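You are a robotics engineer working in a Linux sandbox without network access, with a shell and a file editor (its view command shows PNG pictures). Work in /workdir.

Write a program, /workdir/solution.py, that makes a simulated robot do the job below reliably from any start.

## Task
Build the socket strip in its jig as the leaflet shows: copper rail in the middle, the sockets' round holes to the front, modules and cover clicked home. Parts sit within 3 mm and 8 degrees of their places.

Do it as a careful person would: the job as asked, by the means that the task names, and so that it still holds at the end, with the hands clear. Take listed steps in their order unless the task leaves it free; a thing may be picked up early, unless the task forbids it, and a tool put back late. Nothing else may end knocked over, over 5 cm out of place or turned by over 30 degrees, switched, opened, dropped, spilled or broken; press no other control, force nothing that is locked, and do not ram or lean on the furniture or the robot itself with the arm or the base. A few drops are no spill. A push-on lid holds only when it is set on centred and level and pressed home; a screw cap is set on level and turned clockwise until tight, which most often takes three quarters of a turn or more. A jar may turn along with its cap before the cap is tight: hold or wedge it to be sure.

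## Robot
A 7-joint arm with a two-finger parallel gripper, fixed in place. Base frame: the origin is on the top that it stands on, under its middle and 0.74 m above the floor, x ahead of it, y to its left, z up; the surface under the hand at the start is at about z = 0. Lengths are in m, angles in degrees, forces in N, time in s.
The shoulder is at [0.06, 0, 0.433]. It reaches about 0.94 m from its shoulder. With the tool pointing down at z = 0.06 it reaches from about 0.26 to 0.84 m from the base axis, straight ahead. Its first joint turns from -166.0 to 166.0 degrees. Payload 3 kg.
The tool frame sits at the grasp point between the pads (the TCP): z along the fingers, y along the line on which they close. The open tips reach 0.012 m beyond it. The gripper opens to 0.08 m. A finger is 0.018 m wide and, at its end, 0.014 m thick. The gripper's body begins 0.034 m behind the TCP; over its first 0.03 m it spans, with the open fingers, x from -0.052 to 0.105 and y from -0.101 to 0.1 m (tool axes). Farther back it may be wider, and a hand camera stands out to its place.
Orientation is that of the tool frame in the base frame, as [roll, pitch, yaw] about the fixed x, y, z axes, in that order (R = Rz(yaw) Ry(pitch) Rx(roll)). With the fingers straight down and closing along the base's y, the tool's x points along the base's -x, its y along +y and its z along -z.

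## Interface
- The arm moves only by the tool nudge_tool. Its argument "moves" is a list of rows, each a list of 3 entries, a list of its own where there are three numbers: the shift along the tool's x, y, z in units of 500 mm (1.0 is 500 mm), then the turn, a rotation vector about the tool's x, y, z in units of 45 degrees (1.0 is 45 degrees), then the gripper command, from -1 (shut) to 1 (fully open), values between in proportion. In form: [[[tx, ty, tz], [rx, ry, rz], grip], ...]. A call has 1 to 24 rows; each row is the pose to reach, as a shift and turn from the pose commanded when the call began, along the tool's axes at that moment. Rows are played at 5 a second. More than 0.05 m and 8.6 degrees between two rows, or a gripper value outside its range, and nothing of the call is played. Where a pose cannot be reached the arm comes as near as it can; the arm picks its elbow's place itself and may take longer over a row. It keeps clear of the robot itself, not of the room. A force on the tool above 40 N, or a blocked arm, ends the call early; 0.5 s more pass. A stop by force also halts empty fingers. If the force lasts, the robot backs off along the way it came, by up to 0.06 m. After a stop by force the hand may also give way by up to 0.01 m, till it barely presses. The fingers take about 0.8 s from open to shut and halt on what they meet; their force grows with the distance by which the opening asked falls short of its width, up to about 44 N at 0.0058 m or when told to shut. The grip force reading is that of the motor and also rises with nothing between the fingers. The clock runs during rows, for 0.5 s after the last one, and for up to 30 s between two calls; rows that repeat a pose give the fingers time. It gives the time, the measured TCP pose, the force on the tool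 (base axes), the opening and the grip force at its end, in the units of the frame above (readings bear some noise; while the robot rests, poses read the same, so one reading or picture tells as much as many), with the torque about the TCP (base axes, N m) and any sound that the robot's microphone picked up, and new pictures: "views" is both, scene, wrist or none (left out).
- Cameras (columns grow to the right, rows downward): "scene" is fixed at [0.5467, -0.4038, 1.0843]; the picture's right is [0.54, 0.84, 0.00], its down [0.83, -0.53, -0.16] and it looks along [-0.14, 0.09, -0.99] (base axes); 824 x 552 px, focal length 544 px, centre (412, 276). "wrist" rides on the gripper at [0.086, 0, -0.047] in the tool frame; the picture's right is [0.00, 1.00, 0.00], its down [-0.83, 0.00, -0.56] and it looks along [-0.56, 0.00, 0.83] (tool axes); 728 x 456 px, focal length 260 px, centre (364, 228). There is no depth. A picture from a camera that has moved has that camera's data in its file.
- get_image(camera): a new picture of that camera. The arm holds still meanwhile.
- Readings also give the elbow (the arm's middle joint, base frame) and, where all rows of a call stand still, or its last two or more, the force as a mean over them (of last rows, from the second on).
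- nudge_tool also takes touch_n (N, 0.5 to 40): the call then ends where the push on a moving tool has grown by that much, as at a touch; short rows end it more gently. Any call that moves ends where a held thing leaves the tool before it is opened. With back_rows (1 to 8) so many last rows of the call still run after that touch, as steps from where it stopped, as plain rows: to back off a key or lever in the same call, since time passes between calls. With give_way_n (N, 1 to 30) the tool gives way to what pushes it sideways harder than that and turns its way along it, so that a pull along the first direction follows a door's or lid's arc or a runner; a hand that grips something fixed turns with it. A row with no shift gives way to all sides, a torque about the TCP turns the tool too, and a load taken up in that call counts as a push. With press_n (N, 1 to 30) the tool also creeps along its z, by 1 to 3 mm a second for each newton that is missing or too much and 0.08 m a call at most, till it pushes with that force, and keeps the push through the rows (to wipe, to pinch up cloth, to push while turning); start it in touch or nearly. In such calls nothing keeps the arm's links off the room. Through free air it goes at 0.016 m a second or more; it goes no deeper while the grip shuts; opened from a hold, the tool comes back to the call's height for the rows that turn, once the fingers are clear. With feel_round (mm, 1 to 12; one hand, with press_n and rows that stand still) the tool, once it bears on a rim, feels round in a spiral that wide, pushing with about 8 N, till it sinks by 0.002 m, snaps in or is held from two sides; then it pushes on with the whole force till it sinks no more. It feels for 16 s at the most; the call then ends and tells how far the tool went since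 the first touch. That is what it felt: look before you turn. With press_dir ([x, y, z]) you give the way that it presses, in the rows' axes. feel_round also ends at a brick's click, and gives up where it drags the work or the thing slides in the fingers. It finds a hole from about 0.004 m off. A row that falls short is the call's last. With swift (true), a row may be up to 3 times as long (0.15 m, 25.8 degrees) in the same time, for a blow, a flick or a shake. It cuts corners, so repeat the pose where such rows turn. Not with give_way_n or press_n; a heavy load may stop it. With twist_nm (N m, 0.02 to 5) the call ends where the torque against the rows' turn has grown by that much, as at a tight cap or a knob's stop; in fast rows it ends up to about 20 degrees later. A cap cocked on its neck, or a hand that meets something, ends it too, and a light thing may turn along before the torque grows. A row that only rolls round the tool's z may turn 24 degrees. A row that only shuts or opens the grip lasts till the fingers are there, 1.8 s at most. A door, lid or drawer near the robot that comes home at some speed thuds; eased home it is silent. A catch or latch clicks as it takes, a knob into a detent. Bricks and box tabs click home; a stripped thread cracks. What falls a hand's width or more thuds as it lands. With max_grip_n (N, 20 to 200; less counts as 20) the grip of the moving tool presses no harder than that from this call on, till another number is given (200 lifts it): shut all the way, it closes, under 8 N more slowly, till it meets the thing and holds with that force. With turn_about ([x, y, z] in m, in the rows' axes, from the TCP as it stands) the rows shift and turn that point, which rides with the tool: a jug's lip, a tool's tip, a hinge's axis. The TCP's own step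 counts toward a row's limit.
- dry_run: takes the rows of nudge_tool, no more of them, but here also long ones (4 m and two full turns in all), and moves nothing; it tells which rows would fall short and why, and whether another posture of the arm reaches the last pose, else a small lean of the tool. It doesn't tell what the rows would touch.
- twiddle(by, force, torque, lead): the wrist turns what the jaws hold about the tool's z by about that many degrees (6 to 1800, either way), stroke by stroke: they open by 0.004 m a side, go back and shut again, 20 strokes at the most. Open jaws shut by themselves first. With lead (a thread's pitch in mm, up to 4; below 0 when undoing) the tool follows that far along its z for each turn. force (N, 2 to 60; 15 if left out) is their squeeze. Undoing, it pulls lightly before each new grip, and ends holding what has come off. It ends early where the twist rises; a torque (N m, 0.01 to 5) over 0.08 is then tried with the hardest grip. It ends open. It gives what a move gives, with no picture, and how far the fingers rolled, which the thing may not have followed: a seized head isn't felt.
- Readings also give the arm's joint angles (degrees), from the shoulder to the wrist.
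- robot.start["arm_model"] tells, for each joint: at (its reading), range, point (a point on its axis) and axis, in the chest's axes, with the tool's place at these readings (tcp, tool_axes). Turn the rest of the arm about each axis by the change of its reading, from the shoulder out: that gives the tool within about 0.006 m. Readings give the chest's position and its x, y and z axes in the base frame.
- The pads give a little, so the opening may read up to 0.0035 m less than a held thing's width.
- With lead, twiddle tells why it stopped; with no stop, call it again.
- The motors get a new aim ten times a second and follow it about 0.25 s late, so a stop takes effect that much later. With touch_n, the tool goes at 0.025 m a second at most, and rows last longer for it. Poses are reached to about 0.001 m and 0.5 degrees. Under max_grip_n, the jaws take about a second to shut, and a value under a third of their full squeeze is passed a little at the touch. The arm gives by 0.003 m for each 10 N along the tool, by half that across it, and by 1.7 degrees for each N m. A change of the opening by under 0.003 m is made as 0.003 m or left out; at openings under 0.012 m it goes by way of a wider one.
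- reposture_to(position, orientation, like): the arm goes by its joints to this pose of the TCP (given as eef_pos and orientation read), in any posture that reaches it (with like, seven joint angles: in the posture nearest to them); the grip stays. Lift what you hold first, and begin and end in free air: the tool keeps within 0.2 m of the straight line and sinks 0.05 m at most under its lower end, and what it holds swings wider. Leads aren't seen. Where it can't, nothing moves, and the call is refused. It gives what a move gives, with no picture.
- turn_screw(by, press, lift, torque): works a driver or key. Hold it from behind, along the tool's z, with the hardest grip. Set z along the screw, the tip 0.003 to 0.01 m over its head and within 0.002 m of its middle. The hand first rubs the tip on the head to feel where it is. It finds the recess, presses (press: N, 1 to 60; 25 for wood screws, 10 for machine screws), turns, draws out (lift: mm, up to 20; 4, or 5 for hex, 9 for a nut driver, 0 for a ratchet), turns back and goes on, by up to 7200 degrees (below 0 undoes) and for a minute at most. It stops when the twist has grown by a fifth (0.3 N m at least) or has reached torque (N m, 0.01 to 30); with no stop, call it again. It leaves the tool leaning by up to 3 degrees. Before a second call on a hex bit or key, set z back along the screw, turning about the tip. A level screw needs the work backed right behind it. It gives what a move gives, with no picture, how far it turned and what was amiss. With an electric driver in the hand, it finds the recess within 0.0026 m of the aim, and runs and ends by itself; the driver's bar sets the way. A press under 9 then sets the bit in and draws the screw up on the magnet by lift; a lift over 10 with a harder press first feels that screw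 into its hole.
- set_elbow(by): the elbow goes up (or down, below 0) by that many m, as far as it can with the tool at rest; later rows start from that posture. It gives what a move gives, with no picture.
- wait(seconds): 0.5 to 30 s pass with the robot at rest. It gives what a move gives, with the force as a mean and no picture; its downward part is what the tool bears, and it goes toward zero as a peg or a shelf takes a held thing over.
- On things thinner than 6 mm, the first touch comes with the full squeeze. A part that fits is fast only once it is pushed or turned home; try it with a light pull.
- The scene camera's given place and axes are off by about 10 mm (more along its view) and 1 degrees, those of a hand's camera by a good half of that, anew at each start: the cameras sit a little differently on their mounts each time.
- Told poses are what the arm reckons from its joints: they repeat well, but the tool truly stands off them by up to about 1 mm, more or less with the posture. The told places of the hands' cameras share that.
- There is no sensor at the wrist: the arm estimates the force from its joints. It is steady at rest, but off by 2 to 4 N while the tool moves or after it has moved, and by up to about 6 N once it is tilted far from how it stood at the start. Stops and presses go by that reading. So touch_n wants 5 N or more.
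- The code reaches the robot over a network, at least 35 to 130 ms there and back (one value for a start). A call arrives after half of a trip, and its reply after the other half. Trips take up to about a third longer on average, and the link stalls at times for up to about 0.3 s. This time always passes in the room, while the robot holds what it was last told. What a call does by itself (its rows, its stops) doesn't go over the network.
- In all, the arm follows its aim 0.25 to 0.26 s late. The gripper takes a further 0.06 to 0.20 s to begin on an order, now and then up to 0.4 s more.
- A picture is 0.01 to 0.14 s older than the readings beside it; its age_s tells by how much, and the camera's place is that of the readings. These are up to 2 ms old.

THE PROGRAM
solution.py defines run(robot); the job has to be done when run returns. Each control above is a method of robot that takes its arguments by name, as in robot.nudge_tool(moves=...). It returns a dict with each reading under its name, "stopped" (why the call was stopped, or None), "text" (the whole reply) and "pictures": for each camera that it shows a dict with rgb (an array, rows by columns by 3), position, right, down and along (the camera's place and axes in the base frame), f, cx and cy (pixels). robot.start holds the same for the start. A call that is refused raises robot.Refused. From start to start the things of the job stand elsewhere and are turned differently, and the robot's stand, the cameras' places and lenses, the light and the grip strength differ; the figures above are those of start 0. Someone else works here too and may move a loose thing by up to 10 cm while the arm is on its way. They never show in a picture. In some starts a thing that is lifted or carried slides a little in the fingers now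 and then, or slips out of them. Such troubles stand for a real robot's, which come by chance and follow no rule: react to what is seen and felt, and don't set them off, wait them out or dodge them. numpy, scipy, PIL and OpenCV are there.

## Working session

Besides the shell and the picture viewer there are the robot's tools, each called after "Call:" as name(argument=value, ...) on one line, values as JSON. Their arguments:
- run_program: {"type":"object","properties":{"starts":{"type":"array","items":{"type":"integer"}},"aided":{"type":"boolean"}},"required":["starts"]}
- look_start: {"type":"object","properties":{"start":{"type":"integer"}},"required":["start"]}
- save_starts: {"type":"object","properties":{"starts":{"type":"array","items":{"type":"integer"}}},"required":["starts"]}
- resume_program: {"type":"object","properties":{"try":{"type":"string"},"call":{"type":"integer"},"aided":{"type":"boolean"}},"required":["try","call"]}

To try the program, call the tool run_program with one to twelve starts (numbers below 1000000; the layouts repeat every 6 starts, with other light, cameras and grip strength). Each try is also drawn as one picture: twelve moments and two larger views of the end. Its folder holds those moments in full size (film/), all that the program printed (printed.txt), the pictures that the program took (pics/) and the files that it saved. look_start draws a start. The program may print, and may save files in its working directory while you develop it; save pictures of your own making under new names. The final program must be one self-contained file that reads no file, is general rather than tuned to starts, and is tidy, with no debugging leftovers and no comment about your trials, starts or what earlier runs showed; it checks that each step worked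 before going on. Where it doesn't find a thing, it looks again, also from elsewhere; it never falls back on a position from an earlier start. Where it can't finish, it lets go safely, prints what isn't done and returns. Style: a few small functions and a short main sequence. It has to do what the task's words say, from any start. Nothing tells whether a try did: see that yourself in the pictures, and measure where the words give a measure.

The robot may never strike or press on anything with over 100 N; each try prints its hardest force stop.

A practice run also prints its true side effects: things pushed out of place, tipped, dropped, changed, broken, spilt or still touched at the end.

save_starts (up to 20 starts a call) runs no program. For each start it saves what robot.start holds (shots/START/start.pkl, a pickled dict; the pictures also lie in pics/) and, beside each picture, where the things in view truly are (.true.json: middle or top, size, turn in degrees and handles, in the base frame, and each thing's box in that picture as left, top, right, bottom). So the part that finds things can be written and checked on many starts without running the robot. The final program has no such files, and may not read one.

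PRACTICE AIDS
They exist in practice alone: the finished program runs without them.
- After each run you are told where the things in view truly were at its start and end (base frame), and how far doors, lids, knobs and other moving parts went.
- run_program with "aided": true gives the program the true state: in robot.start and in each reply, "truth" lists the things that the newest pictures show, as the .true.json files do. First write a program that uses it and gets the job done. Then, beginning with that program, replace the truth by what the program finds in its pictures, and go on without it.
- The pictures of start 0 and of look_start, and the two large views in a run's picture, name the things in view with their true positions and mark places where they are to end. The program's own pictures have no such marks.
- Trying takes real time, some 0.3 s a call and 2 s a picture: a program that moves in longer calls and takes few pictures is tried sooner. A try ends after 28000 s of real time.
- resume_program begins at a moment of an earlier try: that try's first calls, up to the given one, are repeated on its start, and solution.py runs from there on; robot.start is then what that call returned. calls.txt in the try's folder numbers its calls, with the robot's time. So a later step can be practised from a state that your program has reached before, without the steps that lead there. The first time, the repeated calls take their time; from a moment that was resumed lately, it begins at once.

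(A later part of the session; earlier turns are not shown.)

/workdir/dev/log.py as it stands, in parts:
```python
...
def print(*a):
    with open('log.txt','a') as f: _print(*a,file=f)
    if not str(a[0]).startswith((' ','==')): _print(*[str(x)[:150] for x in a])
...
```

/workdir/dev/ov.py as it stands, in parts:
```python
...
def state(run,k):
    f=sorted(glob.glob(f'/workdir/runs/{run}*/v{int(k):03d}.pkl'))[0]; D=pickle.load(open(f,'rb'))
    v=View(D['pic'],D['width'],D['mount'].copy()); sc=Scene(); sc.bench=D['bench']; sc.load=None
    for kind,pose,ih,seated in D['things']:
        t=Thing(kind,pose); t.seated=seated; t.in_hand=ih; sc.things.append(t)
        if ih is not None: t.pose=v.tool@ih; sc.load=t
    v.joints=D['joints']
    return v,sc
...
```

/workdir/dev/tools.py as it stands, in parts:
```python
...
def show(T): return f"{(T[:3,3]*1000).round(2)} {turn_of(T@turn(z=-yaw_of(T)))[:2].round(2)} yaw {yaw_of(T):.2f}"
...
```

```bash
cd /workdir; cat dev/log.py dev/res.py dev/ov.py dev/l.sh; cat dev/tools.py | head -80; ls runs | tail -20
```

```text
# ======== development logging ========
import pickle, time, sys
np.set_printoptions(suppress=True, linewidth=200, precision=1)
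_print=print
def print(*a):
    with open('log.txt','a') as f: _print(*a,file=f)
    if not str(a[0]).startswith((' ','==')): _print(*[str(x)[:150] for x in a])
_J=[None]; _N=[0]; _T0=time.time()
def _d(A,B):
    D=inverse(A)@B; return np.r_[D[:3,3]*1000,turn_of(D)].round(1)
def _p(T): return f"({T[0,3]*1000:.1f},{T[1,3]*1000:.1f},{T[2,3]*1000:.1f}) yaw {yaw_of(T):.1f} tilt {np.degrees(np.arccos(np.clip(abs(T[2,2]),0,1))):.1f}"
def _wrap(cls,name):
    def deco(f):
        old=getattr(cls,name); setattr(cls,name,lambda s,*a,**k:f(old,s,*a,**k))
    return deco
_fit=fit; _S=[]
def fit(*a,**k):
    r=_fit(*a,**k); _S.append(r); return r
def _tail(s):
    r=s.reply; return f"t{r['time_s']:.0f} F{r['wrist_force']} w{r['width']*1000:.1f} g{r['grip_force']}"+''.join(f' {k}={v}' for k,v in r.items() if v and (k in('heard','stopped') or 'reach' in k or 'hardest' in k))
@_wrap(Arm,'look')
def _(old,s):
    g=s.robot.get_image; got=[]
    class R:
        def get_image(_,**k): got.append(g(**k)); return got[0]
    r=s.robot; s.robot=R(); v=old(s); s.robot=r; _N[0]+=1; v.name=str(_N[0]); J=_J[0]
    pickle.dump({'pic':got[0]['pictures']['wrist'],'width':s.width,'mount':s.mount.copy(),'bench':J.scene.bench,'vacant':J.scene.vacant,'truth':got[0].get('truth'),'things':[(t.kind,t.pose,t.in_hand if t is J.load else None,t.seated) for t in J.scene.things],'joints':s.joints},open(f'v{_N[0]:03d}.pkl','wb'))
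    print(f'  look v{_N[0]} bias',s.bias*1000)
    for t in J.scene.things:
        if t.lost:
            for x in got[0].get('truth') or []:
                if np.linalg.norm(np.subtract(x['centre'][:2],t.pose[:2,3]))<.12 and t.kind in x['name'].replace('strip ',''): print('  TRUTH',x['name'],x['centre'],x['yaw'],'tilt',x['tilt'],x['foot_top_z'])
    return v
@_wrap(Arm,'move')
def _(old,s,goal,*a,**k):
    r=old(s,goal,*a,**k); print('    move',sys._getframe(2).f_code.co_name,_d(goal,s.pose),_tail(s)); return r
@_wrap(Arm,'swing')
def _(old,s,q):
    g=s.robot.reposture_to; rb=s.robot
    class R:
        Refused=rb.Refused
        def reposture_to(_,**k):
            try: return g(**k)
            except rb.Refused as e: print('!   refused',str(e)); raise
    s.robot=R(); r=old(s,q); s.robot=rb; print('    swing' if r else '!   swing',q.round(),'off',np.abs(s.joints-q).max().round(),f'z{s.pose[2,3]*1000:.0f}',_tail(s)); return r
_gi=Grasp.__init__
def _g(s,k,*w): _gi(s,k,*w); s.way=tuple(int(x) for x in w)
Grasp.__init__=_g
@_wrap(Assembly,'__init__')
def _(old,s,r): _J[0]=s; pickle.dump({k:v for k,v in r.start.items() if k!='pictures'},open('start.pkl','wb')); old(s,r)
@_wrap(Scene,'best_fit')
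def _(old,s,t,poses,views):
    r=old(s,t,poses,views); s.last=getattr(s,'last',[])+[round(float(r[1]),2)]; return r
@_wrap(Scene,'find')
def _(old,s,t,views,*a,**k):
    P=t.pose; s.last=[]; t0=time.time(); r=old(s,t,views,*a,**k); print('  find' if r else '  NOFIND',t.kind,s.last,_p(t.pose),_d(P,t.pose) if t in s.things else '',f'{time.time()-t0:.0f}s'); return r
@_wrap(Assembly,'calibrate')
def _(old,s,v): r=old(s,v); print(f'  mount{len(v)}',s.arm.mount.round(2).tolist(),'share',round(_S[-1][1],2),_p(s.base.pose)); return r
@_wrap(Assembly,'find_rails')
def _(old,s,v): s.scene.last=[]; old(s,v); print('  rails',s.scene.last,[(t.kind,_p(t.pose)) for t in s.scene.things[-3:]])
@_wrap(Assembly,'choose')
def _(old,s,*a):
    t0=time.time(); r=old(s,*a); print('  plan',r[0].kind,_p(r[0].pose),r[1].way,'via' if r[2] is not None else '',f'{time.time()-t0:.0f}s'); return r
@_wrap(Assembly,'measure_load')
def _(old,s,v):
    P=v.tool@s.load.in_hand; n=len(_S); r=old(s,v); print('  load',_d(P,s.load.pose),[(round(float(x[1]),2),_d(P,x[0]).tolist()) for x in _S[n:]]); return r
@_wrap(Assembly,'measure_base')
def _(old,s,v):
    P=s.base.pose; old(s,v); print('  base',_d(P,_S[-1][0]),round(_S[-1][1],2))
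@_wrap(Assembly,'sits')
def _(old,s,part,place):
    r=old(s,part,place); print('  sits' if r else '! sits',part.kind,_d(s.base.pose@place,_S[-1][0]),round(_S[-1][1],2)); return r
@_wrap(Assembly,'install')
def _(old,s,kind,place): print('==',kind,f'real {time.time()-_T0:.0f}s'); return old(s,kind,place)
_ste=slid_to_end
def slid_to_end(v,P):
    r=_ste(v,P); print('  end',_d(P,r)[0]); return r
@_wrap(Assembly,'bed_rail')
def _(old,s,*a):
    r=old(s,*a); print('  bed' if r else '! bed',r); return r
"""python dev/res.py RUN K body.py : builds solution.py that resumes at look K of a run"""
import sys,glob,pickle,base64,os,re,zlib
d=sorted(glob.glob(f'/workdir/runs/{sys.argv[1]}*'))[0]; k=int(sys.argv[2]); D=pickle.load(open(f'{d}/v{k:03d}.pkl','rb')); D.pop('pic')
s=int(d.split('start')[1])
f=f'{d}/start.pkl' if os.path.exists(f'{d}/start.pkl') else f'/workdir/shots/{s}/start.pkl'
S=pickle.load(open(f,'rb')); D['start']={x:S[x] for x in ('arm_model','chest position')}
calls=[l.split()[0] for l in open(f'{d}/calls.txt') if 'get_image' in l]
open('/tmp/state.py','w').write(f'''
import base64,zlib
_D=pickle.loads(zlib.decompress(base64.b64decode({base64.b64encode(zlib.compress(pickle.dumps(D)))!r})))
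def restore(robot):
    robot.start.update(_D['start']); job=Assembly(robot); job.arm.mount[:]=_D['mount']; job.scene.bench=_D['bench']; job.scene.vacant=_D.get('vacant',[])
    for kind,pose,ih,seated in _D['things']:
        t=Thing(kind,pose); t.seated=seated; t.in_hand=ih; job.scene.things.append(t)
        if ih is not None: job.load=t; job.arm.opening=0
        if kind=='jig' or kind=='shell' and seated: job.base=t
    return job
''')
os.system(f'/workdir/dev/mk.sh dev/log.py /tmp/state.py {sys.argv[3]}'); print('try',os.path.basename(d),'call',calls[k-1])
exec(open('/workdir/dev/tools.py').read())
np.set_printoptions(suppress=True,linewidth=160)
def state(run,k):
    f=sorted(glob.glob(f'/workdir/runs/{run}*/v{int(k):03d}.pkl'))[0]; D=pickle.load(open(f,'rb'))
    v=View(D['pic'],D['width'],D['mount'].copy()); sc=Scene(); sc.bench=D['bench']; sc.load=None
    for kind,pose,ih,seated in D['things']:
        t=Thing(kind,pose); t.seated=seated; t.in_hand=ih; sc.things.append(t)
        if ih is not None: t.pose=v.tool@ih; sc.load=t
    v.joints=D['joints']
    return v,sc
def raw(v,x0,y0,x1,y1,s):
    return cv2.resize(np.clip(v.rgb[y0:y1,x0:x1,::-1],0,255).astype(np.uint8),None,fx=s,fy=s,interpolation=cv2.INTER_CUBIC)
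#!/bin/bash
# compact view of a log: dev/l.sh RUN [from-pattern] [to-pattern]
sed -n "/${2:-.}/,/${3:-zzzz}/p" /workdir/runs/$1*/log.txt | grep -v '^    swing\|move take.*F[^s]*$\|move grip\|move let_go' | sed 's/move push_home//; s/ bias.*//; s/stopped=stopped in row/STOP/; s/ tilt 0.0//; s/-0\. /0 /g; s/  */ /g' | cut -c1-${W:-125}
import pickle,glob,sys,os
for f in sorted(glob.glob('/workdir/src/[a-e]_*.py')): exec(open(f).read())
MOUNT4=np.array([3.27,3.91,2.43,-0.227,0.038,-0.062])
def loadv(d,k,mount):
    D=pickle.load(open(glob.glob(f'/workdir/runs/{d}/v{k:03d}*.pkl')[0],'rb')); v=View(D['pic'],D['width'],mount); v.name=f'{d}/{k}'; v.truth=D.get('truth'); return v
def overlay(v,items,things=(),scale=3,crop=True,pad=15,reach=1.5,size=None):
    P=[]
    for shape,T in items:
        pts=apply(T,shape.points); s=v.sees(pts,[(shape.solids,T),*things])
        if s.any():
            pl,n,w=v.edges(pts[s],(shape.tangents@T[:3,:3].T)[s],shape.bright[s],reach); P.append((v.project(pts[s]),pl,w))
    if not P: return np.zeros((50,50,3),np.uint8)
    px,pl,w=[np.concatenate(a) for a in zip(*P)]
    lo=np.maximum(px.min(0)-pad,0).astype(int) if crop else np.array([0,0]); hi=np.minimum(px.max(0)+pad,[728,456]).astype(int) if crop else np.array([728,456])
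    if size: scale=min(size[0]/(hi-lo)[0],size[1]/(hi-lo)[1])
    im=cv2.resize(np.clip(v.rgb[lo[1]:hi[1],lo[0]:hi[0],::-1],0,255).astype(np.uint8),None,fx=scale,fy=scale,interpolation=cv2.INTER_CUBIC)
    for p,q,ww in zip(px,pl,w):
        good=ww*np.exp(-((p-q)**2).sum())>0.4
        cv2.circle(im,tuple(np.round(((p-lo+0.5)*scale-0.5)*8).astype(int)),9,(0,255,0) if good else (255,0,255),-1,cv2.LINE_AA,3)
    return im
def sheet(ims,cols,out='/tmp/a.png'):
    rows=[ims[i:i+cols] for i in range(0,len(ims),cols)]; R=[]
    for r in rows:
        H=max(i.shape[0] for i in r); R.append(np.hstack([np.pad(i,((0,H-i.shape[0]+4),(0,4),(0,0))) for i in r]))
    W=max(i.shape[1] for i in R); cv2.imwrite(out,np.vstack([np.pad(i,((0,0),(0,W-i.shape[1]),(0,0))) for i in R]))
def show(T): return f"{(T[:3,3]*1000).round(2)} {turn_of(T@turn(z=-yaw_of(T)))[:2].round(2)} yaw {yaw_of(T):.2f}"
def learn(make,P0,groups,fixed=(),iters=6,sig=1.0,viewsig=0.25,reaches=(3,2,1.5,1.5,1.5,1.5),zsig=0.3):
    """groups: list of [pose, views, things]; optimises model parameters, poses, small per-view shifts"""
    names=[k for k in P0 if k not in fixed]; P=dict(P0)
    def raw(P):
        s,e,*_=make(type('p',(),P)); return s,np.array([np.r_[a,b,c] for a,b,c in e],float)
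    vs=[(gi,v) for gi,g in enumerate(groups) for v in g[1]]; off=np.zeros((len(vs),3))
    for reach in reaches:
        s,E=raw(P); sol=np.array(s)*MM
        cnt=np.clip(np.linalg.norm(E[:,3:6]-E[:,:3],axis=1)/2,1,40).astype(int)
        ei=np.repeat(np.arange(len(E)),cnt); fr=np.concatenate([(np.arange(c)+.5)/c for c in cnt])[:,None]
        pts=lambda E:(E[ei,:3]*(1-fr)+E[ei,3:6]*fr)*MM
        p0=pts(E); tg=unit(E[ei,3:6]-E[ei,:3]); dP=[(pts(raw({**P,k:P[k]+.01})[1])-p0)/.01 for k in names]
        n=len(names)+6*len(groups)+3*len(vs); A=[];b=[];W=[];EI=[]
        for vi,(gi,v) in enumerate(vs):
            T=shift(*off[vi]*MM)@groups[gi][0]; X=apply(T,p0); seen=v.sees(X,[(sol,T),*groups[gi][2]])
            if seen.sum()<5: continue
            pl,nr,w=v.edges(X[seen],(tg@T[:3,:3].T)[seen],E[ei,6][seen],reach)
            f=lambda X:((v.project(X[seen])-pl)*nr).sum(1); r=f(X); J=np.zeros((len(r),n))
            for k,d in enumerate(dP): J[:,k]=(f(apply(T,p0+d*.01))-r)/.01
            for k in range(6): J[:,len(names)+6*gi+k]=(f(apply(nudged(T,np.eye(6)[k]*.01),p0))-r)/.01
            for k in range(3): J[:,len(names)+6*len(groups)+3*vi+k]=(f(X+np.eye(3)[k]*1e-5)-r)/.01
            A.append(J);b.append(r);W.append(w);EI.append(ei[seen])
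        A,b,W,EI=map(np.concatenate,(A,b,W,EI))
        sg=np.r_[np.full(len(names),sig),np.tile([5,5,zsig,.05,.05,3],len(groups)),np.full(3*len(vs),viewsig)]
        x0=np.r_[[P[k]-P0[k] for k in names],np.concatenate([[0,0,(g[0][2,3]-(g[3] if len(g)>3 else 0))*1000,*turn_of(turn(z=-yaw_of(g[0]))@g[0])[:2],0] for g in groups]),off.ravel()]; st=np.zeros(n)
        for _ in range(5):
            w=W/(1+((b+A@st)/(reach/3))**2)*0.3; H=A.T*w@A+np.diag(sg**-2); st=-np.linalg.solve(H,A.T*w@b+x0/sg**2)
        for k,d in zip(names,st): P[k]+=d
        for gi,g in enumerate(groups): g[0]=nudged(g[0],st[len(names)+6*gi:][:6])
        off+=st[len(names)+6*len(groups):].reshape(-1,3)
    sd=np.sqrt(np.diag(np.linalg.inv(H)))
    print(' '.join(f'{k}={P[k]:.2f}({s:.2f})' for k,s in zip(names,sd))); 
    for g in groups: print('  pose',show(g[0]))
    r=b+A@st; print('  share',np.mean(W*np.exp(-r**2)).round(3),'view offsets',off.std(0).round(2))
    learn.edge=[(i,np.mean((W*np.exp(-r**2))[EI==i]) if (EI==i).any() else np.nan) for i in range(len(E))]; learn.off=off
    return P
def mk(make,P,spacing=2.0): 
    s,e=make(type('p',(),P)); return Shape(s,e,spacing)
019_start20
020_start19
021_start21
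021_start22
021_start23
021_start24
021_start25
021_start26
021_start27
021_start28
021_start29
021_start30
021_start31
021_start32
022_start29
023_start21
024_start21
025_start21
026_start21
027_start21
```

```bash
cd /workdir; W=150 dev/l.sh 021_start24 '== brass' | head -70
```

```text
== brass real 454s
 plan brass (451.9,-80.4,6.0) yaw 0.1 (180, 0, 0, -28) 0s
 look v18
 look v19
 end -0.2
 load [-0.5 0.1 0. -0.1 0. 0.1] [(0.55, [-0.3, 0.1, 0.0, -0.1, 0.0, 0.1]), (0.56, [-0.1, 0.2, -1.4, -0.1, 2.4, 0.2])]
 base [ 0.1 0.1 0. 0 0. 0 ] 0.71
 move insert [ 0.3 -1.3 0.1 -0.2 -0.1 0.2] t128 F[-1.5, -0.8, -1.0] w3.2 g39.5
 move insert [ 0. -1.1 -0.7 -0.2 -0.3 0.2] t130 F[-0.7, -0.3, 0.7] w3.2 g40.0
 move bed_rail [ 0.7 -0.5 0.2 -0.3 0.1 0.3] t134 F[-2.2, 0.5, 0.5] w0.0 g28.8
 move bed_rail [-0.5 -1.5 -7. -0.2 -0.5 0.4] t136 F[-7.0, 1.9, 19.1] w0.0 g29.1
 move bed_rail [ 0.9 -1. 0.5 -0.3 -0.1 0.3] t137 F[-1.3, 0.4, 0.1] w0.0 g29.1
 move bed_rail [ 0.4 -0.6 0.6 -0.3 -0.3 0.3] t138 F[-0.9, -0.1, -1.3] w0.0 g29.1
 move bed_rail [ 0.3 -1.1 -3.4 -0.3 -0.3 0.3] t139 F[-3.9, 1.0, 9.2] w0.0 g29.5
 move bed_rail [ 0.6 -0.9 0 -0.3 -0.1 0.3] t140 F[-0.7, -0.4, -2.4] w0.0 g29.1
 move bed_rail [ 0.4 -0.6 0.1 -0.3 0 0.3] t141 F[-2.8, -0.1, 0.0] w0.0 g28.9
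 move bed_rail [ 0.3 -1.3 -3.6 -0.2 -0.3 0.3] t142 F[-5.4, 1.0, 10.4] w0.0 g29.6
 move bed_rail [-2.7 -1.5 -3.4 -0.2 -0.7 0.2] t144 F[1.7, 0.6, 8.8] w0.0 g29.0
 move bed_rail [ 1.1 -0.4 0.4 -0.3 -0.1 0.3] t144 F[-2.0, -0.7, -1.5] w0.0 g29.0
 move bed_rail [ 0.7 -0.7 -0.1 -0.3 0.1 0.3] t145 F[-2.0, 0.5, -0.3] w0.0 g29.1
 move bed_rail [-0.5 -0.9 -7. -0.2 -0.5 0.3] t147 F[-6.9, 2.5, 18.2] w0.0 g29.3
 move bed_rail [ 0.6 -0.9 0.3 -0.3 -0.1 0.3] t148 F[-0.7, -0.3, -1.4] w0.0 g29.6
 move bed_rail [ 1.1 -0.6 -0.5 -0.3 -0.3 0.3] t149 F[-1.2, -0.8, -1.7] w0.0 g29.5
 move bed_rail [ 0. -1.2 -3.2 -0.3 -0.3 0.3] t150 F[-4.6, 0.7, 9.7] w0.0 g29.5
 move bed_rail [ 1.4 -0.6 0.6 -0.3 -0.1 0.3] t151 F[-1.4, 0.2, -1.0] w0.0 g29.0
 move bed_rail [-0.3 -0.8 0 -0.3 0 0.3] t152 F[-2.7, -0.3, -0.2] w0.0 g29.1
 move bed_rail [ 0.2 -1.1 -3.4 -0.2 -0.3 0.3] t153 F[-5.4, 0.9, 12.3] w0.0 g28.9
 move bed_rail [-2.9 -1.1 -3.5 -0.2 -0.7 0.2] t154 F[2.7, 0.8, 9.4] w0.0 g28.7
 move bed_rail [ 0.9 -0.5 0.7 -0.3 -0.1 0.3] t155 F[-1.5, 0.3, -0.3] w0.0 g29.1
 move bed_rail [ 0.3 -0.7 0.1 -0.3 0.1 0.3] t156 F[-1.7, -0.7, 0.4] w0.0 g29.7
 move bed_rail [-0.4 -1.4 -7.1 -0.2 -0.5 0.3] t158 F[-5.8, 1.7, 17.6] w0.0 g28.8
 move bed_rail [ 0.5 -1.2 0.1 -0.3 -0.1 0.3] t159 F[-0.9, -0.5, -1.6] w0.0 g29.4
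 move bed_rail [ 0.7 -0.8 0.3 -0.3 -0.2 0.3] t160 F[-0.2, 0.4, 0.0] w0.0 g29.6
 move bed_rail [ 0. -1.3 -3.3 -0.2 -0.3 0.3] t161 F[-2.4, -0.2, 8.2] w0.0 g29.2
 move bed_rail [ 1. -0.9 0.2 -0.3 -0.1 0.3] t162 F[-1.4, -1.0, -1.5] w0.0 g29.3
 move bed_rail [ 0.5 -0.8 -0.1 -0.3 0 0.3] t163 F[-2.9, -0.6, -0.4] w0.0 g28.9
 move bed_rail [ 0.6 -0.9 -3.6 -0.2 -0.3 0.3] t164 F[-5.1, 0.6, 12.0] w0.0 g28.7
 move bed_rail [-3.6 -1.4 -3.3 -0.2 -0.7 0.2] t165 F[4.2, 0.7, 8.7] w0.0 g29.4
 move bed_rail [ 1.2 -1.1 0.3 -0.3 -0.1 0.3] t166 F[-1.4, -0.2, -1.5] w0.0 g29.2
 move bed_rail [-0.2 -1. 0.7 -0.3 0 0.3] t167 F[-1.9, -0.7, 1.1] w0.0 g29.7
 move bed_rail [-0.4 -1.3 -7. -0.2 -0.5 0.3] t169 F[-5.8, 1.8, 18.7] w0.0 g28.8
 move bed_rail [ 0.6 -1. 0.5 -0.3 -0.1 0.3] t170 F[-0.7, -0.8, 0.3] w0.0 g28.7
 move bed_rail [ 0.9 -0.6 -0.2 -0.3 -0.3 0.3] t171 F[-1.0, -0.7, 0.2] w0.0 g28.8
 move bed_rail [ 0.2 -1.2 -3.3 -0.2 -0.3 0.3] t172 F[-5.5, 1.3, 13.8] w0.0 g29.0
 move bed_rail [ 1.2 -0.6 -0.1 -0.3 -0.1 0.3] t173 F[-1.0, -0.2, -0.3] w0.0 g29.0
 move bed_rail [ 0.5 -1.3 -0.2 -0.3 0 0.3] t174 F[-2.8, 0.3, -0.2] w0.0 g29.2
 move bed_rail [ 0.5 -1.5 -3.6 -0.2 -0.3 0.3] t175 F[-5.7, 1.5, 12.5] w0.0 g29.1
 move bed_rail [-3.3 -1.4 -3.5 -0.1 -0.7 0.2] t176 F[4.2, 0.7, 8.4] w0.0 g29.0
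 move bed_rail [ 0.7 -0.9 0. -0.3 -0.1 0.3] t177 F[-2.3, 0.3, -0.9] w0.0 g28.9
 move bed_rail [ 0.6 -0.7 0.5 -0.3 -0.2 0.3] t178 F[-1.1, -1.7, -0.4] w0.0 g29.3
! bed False
Not finished: the brass isn't in its place.
 move run [ 1.2 -0.9 0.1 -0.3 -0.2 0.3] t180 F[-0.3, -1.8, -0.5] w0.0 g29.3
```

```bash
cd /workdir; grep -h "move insert" runs/021*/log.txt | awk '{print}' | sed 's/.*\[\(.*\)\] t.*/\1/' | head -0; python - <<'E'
import glob,re,numpy as np
np.set_printoptions(precision=2,suppress=True,linewidth=150)
R={}
for f in sorted(glob.glob('/workdir/runs/021*/log.txt')):
    kind=None;prev=None
    for l in open(f):
        if l.startswith('=='): kind=l.split()[1]
        m=re.match(r'\s+move (\w+) \[(.*?)\]',l)
        if m:
            v=np.array(m.group(2).split(),float)
            tag=m.group(1)
            if tag=='insert' and prev!='insert' and prev!='push_home': R.setdefault((kind,'hover'),[]).append(v)
            elif tag in('insert','push_home') and prev=='insert' and abs(v[2])<1.5: R.setdefault((kind,'down'),[]).append(v)
            prev=tag
for k,v in R.items():
    v=np.array(v); print(k,len(v),'mean',v.mean(0),'sd',v.std(0),'max',np.abs(v).max(0)[:2])
E
```

```text
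('shell', 'hover') 11 mean [-0.01 -0.21 -0.01 -0.07 -0.15 -0.05] sd [0.41 0.39 0.28 0.15 0.25 0.19] max [1.1 0.8]
('shell', 'down') 11 mean [-0.03 -0.05 -0.06 -0.08 -0.14 -0.05] sd [0.29 0.25 0.38 0.14 0.25 0.1 ] max [0.6 0.4]
('copper', 'hover') 11 mean [ 0.25  0.25  0.18  0.05 -0.02 -0.01] sd [0.44 0.61 0.38 0.19 0.11 0.1 ] max [0.9 1.7]
('copper', 'down') 11 mean [ 0.04  0.19 -0.05  0.05 -0.02 -0.  ] sd [0.41 0.55 0.57 0.19 0.12 0.1 ] max [0.6 1.7]
('brass', 'hover') 19 mean [ 0.12  0.05  0.12 -0.01 -0.05  0.04] sd [0.5  0.71 0.37 0.16 0.18 0.13] max [1.  1.4]
('brass', 'down') 19 mean [-0.05 -0.01 -0.2  -0.01 -0.08  0.02] sd [0.4  0.51 0.34 0.16 0.17 0.12] max [0.8 1.1]
('socket', 'hover') 34 mean [ 0.11  0.05 -0.   -0.   -0.02  0.06] sd [0.42 0.43 0.41 0.15 0.19 0.18] max [0.9 1.2]
('socket', 'down') 21 mean [-0.03  0.1  -1.18  0.   -0.    0.  ] sd [0.42 0.35 0.17 0.13 0.19 0.18] max [0.8 0.9]
('charger', 'hover') 7 mean [-0.19  0.03  0.17 -0.03 -0.07  0.04] sd [0.2  0.41 0.31 0.1  0.14 0.18] max [0.4 0.8]
('charger', 'down') 5 mean [ 0.24  0.18 -0.   -0.04 -0.1   0.1 ] sd [0.21 0.26 0.44 0.08 0.09 0.14] max [0.5 0.5]
('surge', 'hover') 7 mean [ 0.16  0.34 -0.29 -0.1  -0.   -0.03] sd [0.53 0.33 0.29 0.19 0.14 0.27] max [1.  0.9]
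('surge', 'down') 6 mean [ 0.    0.27 -0.37 -0.05  0.02  0.  ] sd [0.22 0.29 0.22 0.22 0.19 0.28] max [0.4 0.7]
('switch', 'hover') 7 mean [ 0.11  0.29  0.16 -0.04 -0.09  0.  ] sd [0.37 0.26 0.26 0.13 0.08 0.17] max [0.8 0.6]
('breaker', 'hover') 7 mean [0.14 0.21 0.06 0.   0.06 0.04] sd [0.28 0.54 0.35 0.15 0.18 0.21] max [0.5 1. ]
('breaker', 'down') 7 mean [ 0.03  0.2   0.19 -0.11  0.03  0.06] sd [0.32 0.19 0.43 0.19 0.16 0.19] max [0.6 0.5]
('boot', 'hover') 7 mean [ 0.04  0.26 -0.16 -0.04 -0.17 -0.01] sd [0.3  0.46 0.32 0.19 0.21 0.2 ] max [0.5 1. ]
('cover', 'hover') 7 mean [ 0.11  0.04  0.03  0.06 -0.03  0.06] sd [0.62 0.47 0.33 0.23 0.14 0.13] max [1.3 0.8]
('cover', 'down') 7 mean [-0.26  0.07 -0.23  0.06 -0.11  0.01] sd [0.41 0.28 0.26 0.18 0.11 0.1 ] max [0.9 0.6]
('switch', 'down') 5 mean [ 0.    0.28 -0.02 -0.02 -0.06 -0.08] sd [0.28 0.34 0.23 0.13 0.05 0.17] max [0.5 0.9]
('boot', 'down') 4 mean [ 0.1   0.47  0.32 -0.02 -0.13 -0.05] sd [0.42 0.27 0.44 0.23 0.19 0.05] max [0.7 0.9]
```

```bash
cd /workdir; grep -n "^!\|plan socket\|Not fin\|^socket" runs/021_start29/log.txt | head -12 | cut -c1-420; cat runs/022_start29/printed.txt | cut -c1-600 | head -30; cat dev/t_plan.py; grep -n "^!\|plan socket\|Not fin\|^socket" runs/021_start23/log.txt | head -8 | cut -c1-300
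```

```text
162:  plan socket (148.5,-232.2,-0.0) yaw 31.2 tilt 0.0 (90, 15, 0, 0) via 5s
176:  plan socket (239.7,-372.2,-0.0) yaw 8.0 tilt 0.0 (180, 0, 0, 0)  0s
201:  plan socket (11.1,-209.1,-0.0) yaw -38.2 tilt 0.0 (90, 25, 0, 10) via 6s
217:  plan socket (239.7,-372.2,-0.0) yaw 8.0 tilt 0.0 (180, 0, 0, 0)  0s
243:  plan socket (210.0,-126.8,-0.0) yaw 2.3 tilt 0.0 (90, 55, 0, 0) via 3s
261:  plan socket (239.7,-372.2,-0.0) yaw 8.0 tilt 0.0 (180, 0, 0, 0)  0s
290:  plan socket (226.0,-58.2,-0.0) yaw 7.4 tilt 0.0 (0, 0, 20, 0) via 5s
294:!   refused it found no way there; nothing moved
295:!   swing [ -63.   32.    4.  170.  -59.   -7. -189.] off 21.0 z92 t326 F[0.9, -0.1, 1.3] w58.3 g0.1
296:socket: the arm didn't get there
298:  plan socket (226.0,-58.2,-0.0) yaw 7.4 tilt 0.0 (0, 0, 20, 0) via 6s
299:!   refused it found no way there; nothing moved
(0, 0, 20, 0) every row is in reach
(0, 0, 20, 0) every row is in reach
(0, -10, 20, 10) every row is in reach
(0, -10, 20, 10) every row is in reach
(0, -10, 25, 10) every row is in reach
(0, -10, 25, 10) every row is in reach
(90, 40, 20, 15) every row is in reach
(90, 40, 20, 15) every row is in reach
(90, 50, 20, 10) every row is in reach
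(90, 50, 20, 10) every row is in reach
(90, 55, 10, 16) would fall short: row 1 (row 1: the arm would meet the robot's body; short by 0.004 m and 1.0 degrees; no clear posture reaches the last pose from here; it does with the tool turned by [-1.0, 9.0, 12.0] degrees about the base axes)
(90, 55, 10, 16) every row is in reach
(90, 55, 0, 10) would fall short: row 1 (row 1: the arm would meet the robot's body; short by 0.02 m and 7.0 degrees; no clear posture reaches the last pose from here; it does with the tool turned by [-2.0, 17.0, 25.0] degrees about the base axes)
(90, 55, 0, 10) every row is in reach
(100, 55, 0, 16) every row is in reach
(100, 55, 0, 16) every row is in reach
(110, 55, 0, 16) every row is in reach
(110, 55, 0, 16) every row is in reach
(210, 10, -25, 0) every row is in reach
(210, 10, -25, 0) every row is in reach
(225, 10, -20, -10) every row is in reach
(225, 10, -20, -10) every row is in reach
(180, 0, -25, 0) would fall short: row 1 (row 1: the arm would meet the robot's body; short by 0.039 m and 3.0 degrees; no clear posture reaches the last pose from here; it does with the tool turned by [-24.0, 16.0, 9.0] degrees about the base axes)
(180, 0, -25, 0) every row is in reach
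exec(open('/workdir/dev/data.py').read())
import time
_gi=Grasp.__init__
def _g(s,k,*w): _gi(s,k,*w); s.way=tuple(int(x) for x in w)
Grasp.__init__=_g
def scene_of(L):
    sc=Scene(); seen=[]
    for k,p in things(L):
        if any(k==k2 and np.linalg.norm(p[:3,3]-q[:3,3])<.015 for k2,q in seen): continue
        seen.append((k,p))
    J=dict(seen)['jig']
    for k,p in seen:
        if k=='leaflet': p=p@shift(0,-.0975)@RESTS[k]
        if k=='rail': k='copper' if (inverse(J)@p)[1,3]>.14 else 'brass'
        sc.things.append(Thing(k,p))
    return sc,J
def desc(g): 
    return f'{g.way}'
if __name__=='__main__':
  for L in map(int,sys.argv[1:]):
    sc,J=scene_of(L); st=pickle.load(open(f'/workdir/shots/{L}/start.pkl','rb')); ch=Chain(st); pl=Planner(ch,sc); done=[]; q=np.array(st['joint angles'])
    def go(goal,op,load):
        global q
        r=pl.route(q,goal,op,load); q=ch.solve(goal)
        return 'NOROUTE' if r is None else f'^{len(r)}/{max(ch.tool(j)[2,3] for j in r)*100:.0f}'
    print('L',L)
    for kind,*xyz in STEPS:
        seat=J@shift(*np.array(xyz)*MM); t=time.time()
        for part in sorted([p for p in sc.all(kind) if p not in done],key=lambda p:-np.linalg.norm(p.pose[:3,3]-[.06,0,0])):
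            plan=pl.plan(part,seat)
            if plan: break
        if not plan: print('  ',kind,'NO PLAN',part.pose[:2,3].round(3)); part.pose=seat; done.append(part); continue
        out=''
        while True:
            g,stop=plan; room=pl.grasp_room(part,part.pose,g.pose,g.opening)
            out+=f' {desc(g)} gap{room*1000:.1f} '+go(backed(part.pose@g.pose),g.opening,None)
            if stop is not None: out+=str(q.round().astype(int))
            if kind=='shell': sc.vacant+=[part.pose@shift(x) for x in (0,.06,-.06,.12,-.12)]
            part.in_hand=inverse(g.held); dest=seat if stop is None else stop
            out+=go(backed(dest@g.held),g.width,part); part.pose=dest
            if stop is None: break
            out+=f' via yaw {yaw_of(stop):.0f}'; plan=pl.plan(part,seat)
        done.append(part); print('  ',kind,out,f'{time.time()-t:.0f}s')
160:  plan socket (147.4,-230.0,-0.0) yaw 31.0 tilt 0.0 (90, 15, 0, 0) via 3s
174:  plan socket (238.6,-370.5,-0.0) yaw 7.9 tilt 0.0 (180, 0, 0, 0)  0s
199:  plan socket (10.3,-206.6,-0.0) yaw -38.2 tilt 0.0 (90, 25, 0, 10) via 6s
215:  plan socket (238.6,-370.5,-0.0) yaw 7.9 tilt 0.0 (180, 0, 0, 0)  0s
247:  plan socket (209.1,-124.4,-0.0) yaw 2.3 tilt 0.0 (90, 45, 0, 10) via 3s
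264:  plan socket (238.6,-370.5,-0.0) yaw 7.9 tilt 0.0 (180, 0, 0, 0)  0s
292:  plan socket (225.0,-55.7,-0.0) yaw 7.4 tilt 0.0 (0, 0, 20, 0) via 5s
295:!   refused it found no way there; nothing moved
```

```bash
cd /workdir; grep -ho "brass rail middle \[[^]]*\]\|copper rail middle \[[^]]*\]" runs/021_start2[25678]/*.txt runs/021_start3[12]/*.txt | head -0; ls runs/021_start22 | head -30 | tr '\n' ' '
```

```text
calls.txt film film.png log.txt pics printed.txt solution.py start.pkl v001.pkl v002.pkl v003.pkl v004.pkl v005.pkl v006.pkl v007.pkl v008.pkl v009.pkl v010.pkl v011.pkl v012.pkl v013.pkl v014.pkl v015.pkl v016.pkl v017.pkl v018.pkl v019.pkl v020.pkl v021.pkl v022.pkl 
```

View /workdir/runs/021_start29/film.png

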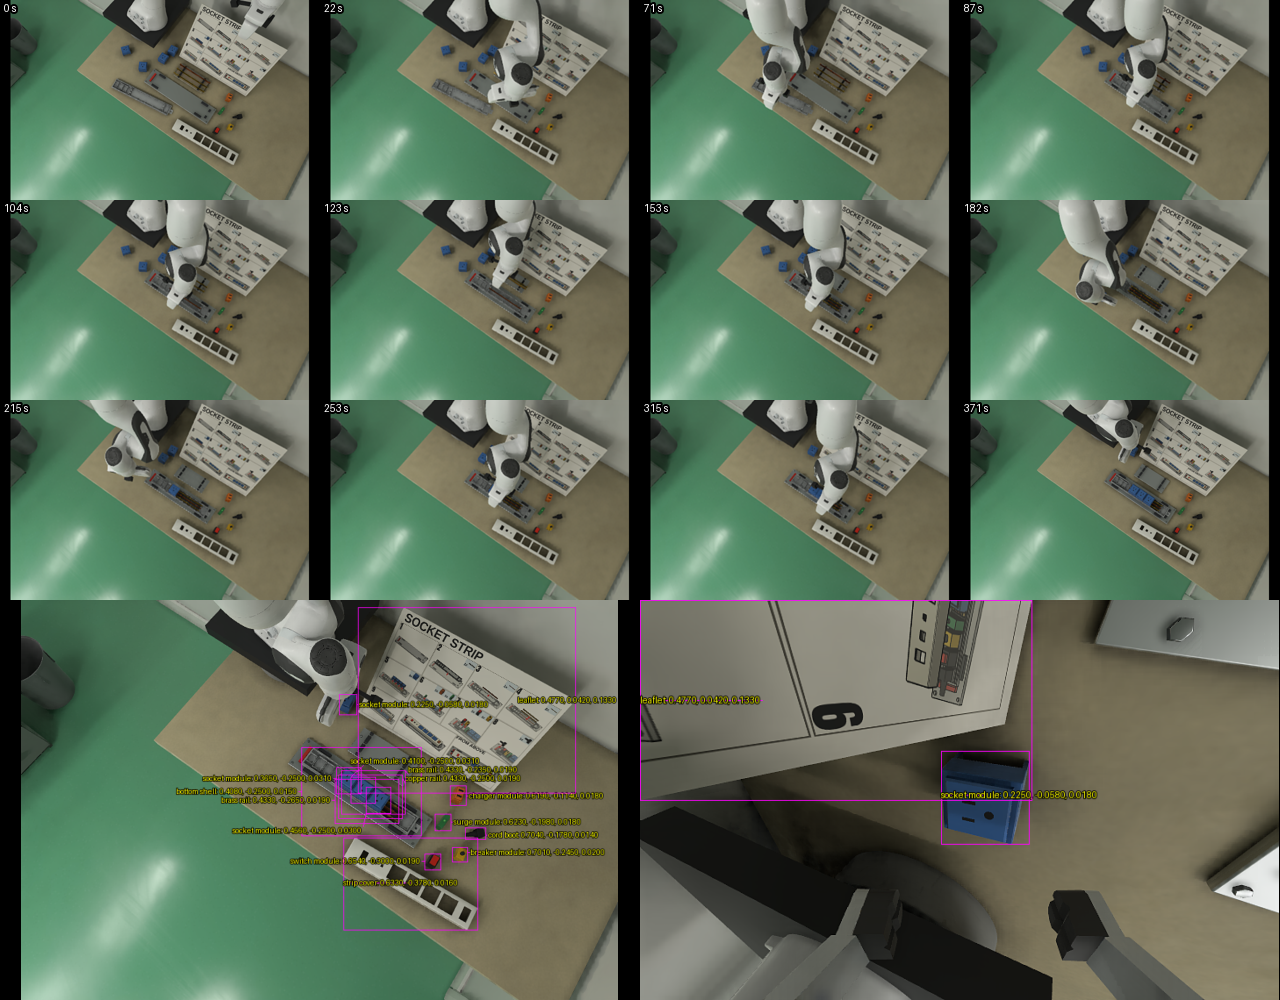

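```bash
cd /workdir; cat dev/data.py; python - <<'E'
exec(open('/workdir/dev/ov.py').read())
v,sc=state('021_start29',35)
for t in sc.things: print(t.kind,show(t.pose),t.seated)
print(v.joints)
E
```

```text
exec(open('/workdir/dev/tools.py').read())
import json
np.set_printoptions(suppress=True,linewidth=160)
NAMES={'bottom shell':'shell','brass rail':'rail','copper rail':'rail','cord boot':'boot','socket module':'socket','switch module':'switch','breaker module':'breaker','charger module':'charger','surge module':'surge','strip cover':'cover'}
def tpose(t):
    k=NAMES.get(t['name']); dx={'shell':-8.5,'boot':13}.get(k,0)*MM
    return k,shift(t['centre'][0],t['centre'][1],t['foot_top_z'][0])@turn(z=t['yaw'])@shift(dx)
def truth(L):
    out={}
    for s in range(L%6,32,6):
        for f in glob.glob(f'/workdir/shots/{s}/pics/*.true.json'):
            d=json.load(open(f)); d=d['things'] if isinstance(d,dict) else d
            for t in d: out[(t['name'],round(t['centre'][0],2),round(t['centre'][1],2))]=t
    return list(out.values())
JIG={0:(.45,-.2,0),3:(.45,-.2,0),4:(.45,-.2,0),2:(.4,-.25,0),5:(.4,-.25,0),1:(.2,-.45,90)}
LEAF={0:(.543,.142,1),1:(-.159,-.505,87),2:(.421,.053,1),3:(.514,.086,1),4:(.494,.119,-16),5:(.477,.042,1)}
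def things(L):
    L%=6; out=[tpose(t) for t in truth(L) if t['name'] in NAMES]
    x,y,a=JIG[L]; J=shift(x,y,.008)@turn(z=a); out+=[('jig',J),('rack',J@shift(0,.12,-.008))]
    x,y,a=LEAF[L]; out+=[('leaflet',shift(x,y,0)@turn(z=a))]
    return out
def startview(s):
    d=pickle.load(open(f'/workdir/shots/{s}/start.pkl','rb')); v=View(d['pictures']['wrist'],0.08,np.zeros(6)); v.name=f's{s}'; return v
jig [ 401.14 -249.94    8.  ] [-0. -0.] yaw 0.11 False
leaflet [479.46 -54.79   5.3 ] [59.99  1.02] yaw 0.97 False
rack [ 400.78 -130.4    -0.  ] [-0.  0.] yaw 0.24 False
cover [ 633.58 -377.71    0.  ] [0. 0.] yaw 4.79 False
shell [ 400.77 -249.86    8.  ] [-0. -0.] yaw 0.06 True
socket [ 457.27 -249.8    12.  ] [-0. -0.] yaw 0.06 False
socket [226.   -58.16  -0.  ] [-0.  0.] yaw 7.39 False
socket [ 411.27 -249.85   12.  ] [-0. -0.] yaw 0.06 True
socket [ 365.27 -249.9    12.  ] [-0. -0.] yaw 0.06 True
charger [ 619.35 -113.92   -0.  ] [ 0. -0.] yaw 13.44 False
surge [ 624.37 -198.      0.  ] [ 0. -0.] yaw -2.80 False
switch [ 654.65 -299.45    0.  ] [0. 0.] yaw 2.14 False
breaker [ 702.03 -244.61    0.  ] [ 0. -0.] yaw 7.97 False
boot [ 714.22 -169.08    0.  ] [ 0. -0.] yaw 42.90 False
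brass [ 434.25 -234.83   12.  ] [-0. -0.] yaw 0.06 True
brass [ 434.29 -264.83   12.  ] [-0. -0.] yaw 0.06 True
copper [ 434.27 -249.83   12.  ] [-0. -0.] yaw 0.06 True
[-31.9  32.3  -0.2 138.7   0.4   9.3 -32.6]
```

```bash
cd /workdir; python - <<'E'
import glob,re,numpy as np
for f in sorted(glob.glob('/workdir/runs/0[012]*/log.txt')):
    for l in open(f):
        m=re.match(r'\s+(find|NOFIND) (\w+) \[(.*?)\] \(.*tilt \S+ \[(.*?)\]',l)
        if m:
            v=np.array(m.group(4).split(),float)
            if np.linalg.norm(v[:2])>6 or m.group(1)=='NOFIND': print(f[14:25],l.strip()[:150])
        if 'left the tool' in l or 'empty' in l: print(f[14:25],l.strip()[:150])
E
grep -il "moved\|someone" runs/*/printed.txt runs/*/calls.txt | head
```

```text
017_start12 find brass [0.71] (455.9,-108.4,6.0) yaw -0.1 tilt 0.0 [ 8.3  0.6  0.   0.  -0.  -0. ] 1s
017_start14 find brass [0.58] (408.1,-130.2,6.0) yaw -0.1 tilt 0.0 [ 6.6 -0.1 -0.  -0.  -0.   0.1] 1s
017_start14 find socket [0.59] (40.7,-255.7,-0.0) yaw 4.0 tilt 0.0 [ -6.1 -49.6   0.2  -0.1  -0.   -4. ] 3s
019_start17 move take [ 0.1  0.  -0.1  0.1 -0.3 -0.2] t220 F[-0.2, -1.5, 0.1] w18.3 g0.0 stopped=stopped in row 3: the held thing left the tool; the commanded pos
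019_start18 move take [-0.2  0.1  0.2 -0.2 -0.3 -0. ] t94 F[-0.8, -0.8, 1.1] w0.0 g27.7 stopped=stopped in row 3: the held thing left the tool; the commanded pose
019_start18 NOFIND copper [0.19] (449.0,-49.3,51.0) yaw 0.1 tilt 0.4 [ 0.  0.  0.  0. -0. -0.] 1s
019_start18 NOFIND copper [0.23] (449.0,-49.3,51.0) yaw 0.1 tilt 0.4 [ 0.  0.  0.  0. -0. -0.] 1s
019_start18 NOFIND copper [0.23] (449.0,-49.3,51.0) yaw 0.1 tilt 0.4 [ 0.  0.  0.  0. -0. -0.] 1s
019_start18 NOFIND copper [0.19] (449.0,-49.3,51.0) yaw 0.1 tilt 0.4 [ 0.  0.  0.  0. -0. -0.] 1s
019_start18 NOFIND copper [0.1] (449.0,-49.3,51.0) yaw 0.1 tilt 0.4 [ 0.  0.  0.  0. -0. -0.] 1s
019_start18 NOFIND copper [0.08] (449.0,-49.3,51.0) yaw 0.1 tilt 0.4 [ 0.  0.  0.  0. -0. -0.] 1s
019_start18 NOFIND copper [0.05] (449.0,-49.3,51.0) yaw 0.1 tilt 0.4 [ 0.  0.  0.  0. -0. -0.] 1s
019_start18 NOFIND copper [0.05] (449.0,-49.3,51.0) yaw 0.1 tilt 0.4 [ 0.  0.  0.  0. -0. -0.] 1s
019_start18 NOFIND copper [0.4] (449.0,-49.3,51.0) yaw 0.1 tilt 0.4 [ 0.  0.  0.  0. -0. -0.] 1s
019_start18 NOFIND copper [0.16] (449.0,-49.3,51.0) yaw 0.1 tilt 0.4 [ 0.  0.  0.  0. -0. -0.] 1s
019_start18 NOFIND copper [0.31] (449.0,-49.3,51.0) yaw 0.1 tilt 0.4 [ 0.  0.  0.  0. -0. -0.] 1s
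019_start18 NOFIND copper [0.23] (449.0,-49.3,51.0) yaw 0.1 tilt 0.4 [ 0.  0.  0.  0. -0. -0.] 1s
019_start18 NOFIND copper [0.25] (449.0,-49.3,51.0) yaw 0.1 tilt 0.4 [ 0.  0.  0.  0. -0. -0.] 1s
019_start18 NOFIND copper [0.25] (449.0,-49.3,51.0) yaw 0.1 tilt 0.4 [ 0.  0.  0.  0. -0. -0.] 1s
019_start18 NOFIND copper [0.21] (449.0,-49.3,51.0) yaw 0.1 tilt 0.4 [ 0.  0.  0.  0. -0. -0.] 1s
019_start18 NOFIND copper [0.24] (449.0,-49.3,51.0) yaw 0.1 tilt 0.4 [ 0.  0.  0.  0. -0. -0.] 1s
019_start18 NOFIND copper [0.31] (449.0,-49.3,51.0) yaw 0.1 tilt 0.4 [ 0.  0.  0.  0. -0. -0.] 1s
019_start18 NOFIND copper [0.24] (449.0,-49.3,51.0) yaw 0.1 tilt 0.4 [ 0.  0.  0.  0. -0. -0.] 1s
019_start18 NOFIND copper [0.23] (449.0,-49.3,51.0) yaw 0.1 tilt 0.4 [ 0.  0.  0.  0. -0. -0.] 1s
021_start21 !   swing [-25.  30.   0. 144.   0.   6. -25.] off 5.0 z76 t124 F[1.4, 1.0, 0.4] w0.0 g24.5 stopped=the held thing left the tool; the commanded pose i
021_start21 brass: the fingers are empty
021_start21 NOFIND brass [0.23, 0.25] (469.6,-147.8,0.0) yaw 0.1 tilt 0.0 [-0.  0.  0.  0.  0. -0.] 2s
021_start21 NOFIND brass [0.23, 0.26, 0.25] (469.6,-147.8,0.0) yaw 0.1 tilt 0.0 [-0.  0.  0.  0.  0. -0.] 5s
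021_start21 NOFIND brass [0.34, 0.2, 0.23, 0.23] (469.6,-147.8,0.0) yaw 0.1 tilt 0.0 [-0.  0.  0.  0.  0. -0.] 7s
021_start21 NOFIND brass [0.34, 0.32, 0.19, 0.2, 0.2] (469.6,-147.8,0.0) yaw 0.1 tilt 0.0 [-0.  0.  0.  0.  0. -0.] 11s
021_start25 find socket [0.62] (265.2,-695.5,-0.0) yaw 90.3 tilt 0.0 [  4.3 -86.7  -0.    0.   -0.   -1. ] 2s
021_start26 find socket [0.59] (45.8,-269.1,-0.0) yaw 0.9 tilt 0.0 [-82.2 -28.9  -0.   -0.    0.    6.1] 2s
021_start27 find socket [0.62] (171.1,-150.5,0.0) yaw -18.4 tilt 0.0 [-21.5  85.7   0.   -0.   -0.   -9.1] 3s
021_start32 !   swing [-36.  33.   0. 146.   0.   2. -36.] off 37.0 z60 t75 F[0.1, 1.1, 0.9] w42.1 g0.1 stopped=the held thing left the tool; the commanded pose i
021_start32 shell: the fingers are empty
runs/021_start23/printed.txt
runs/021_start29/printed.txt
```

```bash
cd /workdir; for f in runs/021*/log.txt; do echo $(basename $(dirname $f)) $(grep "find jig\|FIND jig\|leaflet" $f | sed 's/ (.*//; s/find//') $(grep mount $f | sed 's/.*share //; s/ .*//' | tr '\n' ' ') $(grep "rails" $f | sed 's/\] .*/]/') $(grep "rack" $f | sed 's/ (.*//; s/find//' | head -1); done; grep "rack" runs/021_start30/log.txt | cut -c1-150 | head -5
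```

```text
021_start21 jig [0.5] jig [0.65] leaflet [0.89] 0.71 0.72 0.72 0.71 0.71 0.7 0.7 0.7 rails [0.54, 0.55, 0.52] rack [0.51]
021_start22 jig [0.65] jig [0.63] leaflet [0.96] 0.77 0.78 0.77 0.77 0.77 0.77 0.76 0.76 rails [0.63, 0.62, 0.61] rack [0.57]
021_start23 jig [0.81] jig [0.69] leaflet [0.77] 0.81 0.79 0.75 0.75 0.74 0.74 0.72 0.72 rails [0.61, 0.59, 0.59] rack [0.58]
021_start24 jig [0.65] jig [0.65] leaflet [0.92] 0.69 0.7 0.69 0.68 0.68 0.67 0.66 0.66 rails [0.52, 0.5, 0.5] rack [0.48]
021_start25 jig [0.73] jig [0.74] leaflet [0.38, 0.8] 0.74 0.75 0.74 0.73 0.73 0.72 0.71 0.71 rails [0.54, 0.54, 0.53] rack [0.51]
021_start26 jig [0.56] jig [0.57] leaflet [0.8] 0.75 0.75 0.72 0.72 0.72 0.72 0.7 0.7 rails [0.55, 0.54, 0.52] rack [0.4, 0.52]
021_start27 jig [0.51] jig [0.58] leaflet [0.95] 0.71 0.75 0.75 0.75 0.75 0.75 0.74 0.74 rails [0.61, 0.6, 0.57] rack [0.25, 0.54]
021_start28 jig [0.78] jig [0.81] leaflet [0.94] 0.8 0.82 0.81 0.81 0.81 0.8 0.8 0.8 rails [0.68, 0.66, 0.63] rack [0.29, 0.6]
021_start29 jig [0.62] jig [0.64] leaflet [0.91] 0.76 0.79 0.78 0.77 0.77 0.77 0.76 0.76 rails [0.65, 0.63, 0.61] rack [0.57]
021_start30 jig [0.69] jig [0.69] leaflet [0.94] 0.7 0.71 0.7 0.7 0.7 0.69 0.67 0.67 NOFIND rack [0.47, 0.47, 0.21, 0.22, 0.47, 0.26, 0.12, 0.17, 0.39, 0.19, 0.19]
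021_start31 jig [0.73] jig [0.73] leaflet [0.21, 0.91] 0.8 0.82 0.81 0.81 0.81 0.8 0.8 0.8 rails [0.65, 0.64, 0.64] rack [0.63]
021_start32 jig [0.68] jig [0.68] leaflet [0.89] 0.78 0.79 0.78 0.78 0.78 0.78 0.76 0.76 rails [0.61, 0.61, 0.59] rack [0.57]
  NOFIND rack [0.47, 0.47, 0.21, 0.22, 0.47, 0.26, 0.12, 0.17, 0.39, 0.19, 0.19] (449.9,-198.1,8.0) yaw -0.0 tilt 0.0  77s
  NOFIND rack [0.46, 0.48, 0.48, 0.21, 0.21, 0.48, 0.26, 0.12, 0.15, 0.38, 0.18, 0.19] (449.9,-198.1,8.0) yaw -0.0 tilt 0.0  162s
  NOFIND rack [0.46, 0.45, 0.46, 0.46, 0.21, 0.2, 0.46, 0.26, 0.12, 0.15, 0.37, 0.18, 0.19] (449.9,-198.1,8.0) yaw -0.0 tilt 0.0  97s
  NOFIND rack [0.25, 0.46, 0.45, 0.46, 0.46, 0.22, 0.2, 0.46, 0.26, 0.12, 0.15, 0.38, 0.17, 0.19] (449.9,-198.1,8.0) yaw -0.0 tilt 0.0  28s
  NOFIND rack [0.31, 0.25, 0.46, 0.46, 0.46, 0.46, 0.21, 0.2, 0.46, 0.25, 0.12, 0.15, 0.38, 0.17, 0.19] (449.9,-198.1,8.0) yaw -0.0 tilt 0.0  40s
```

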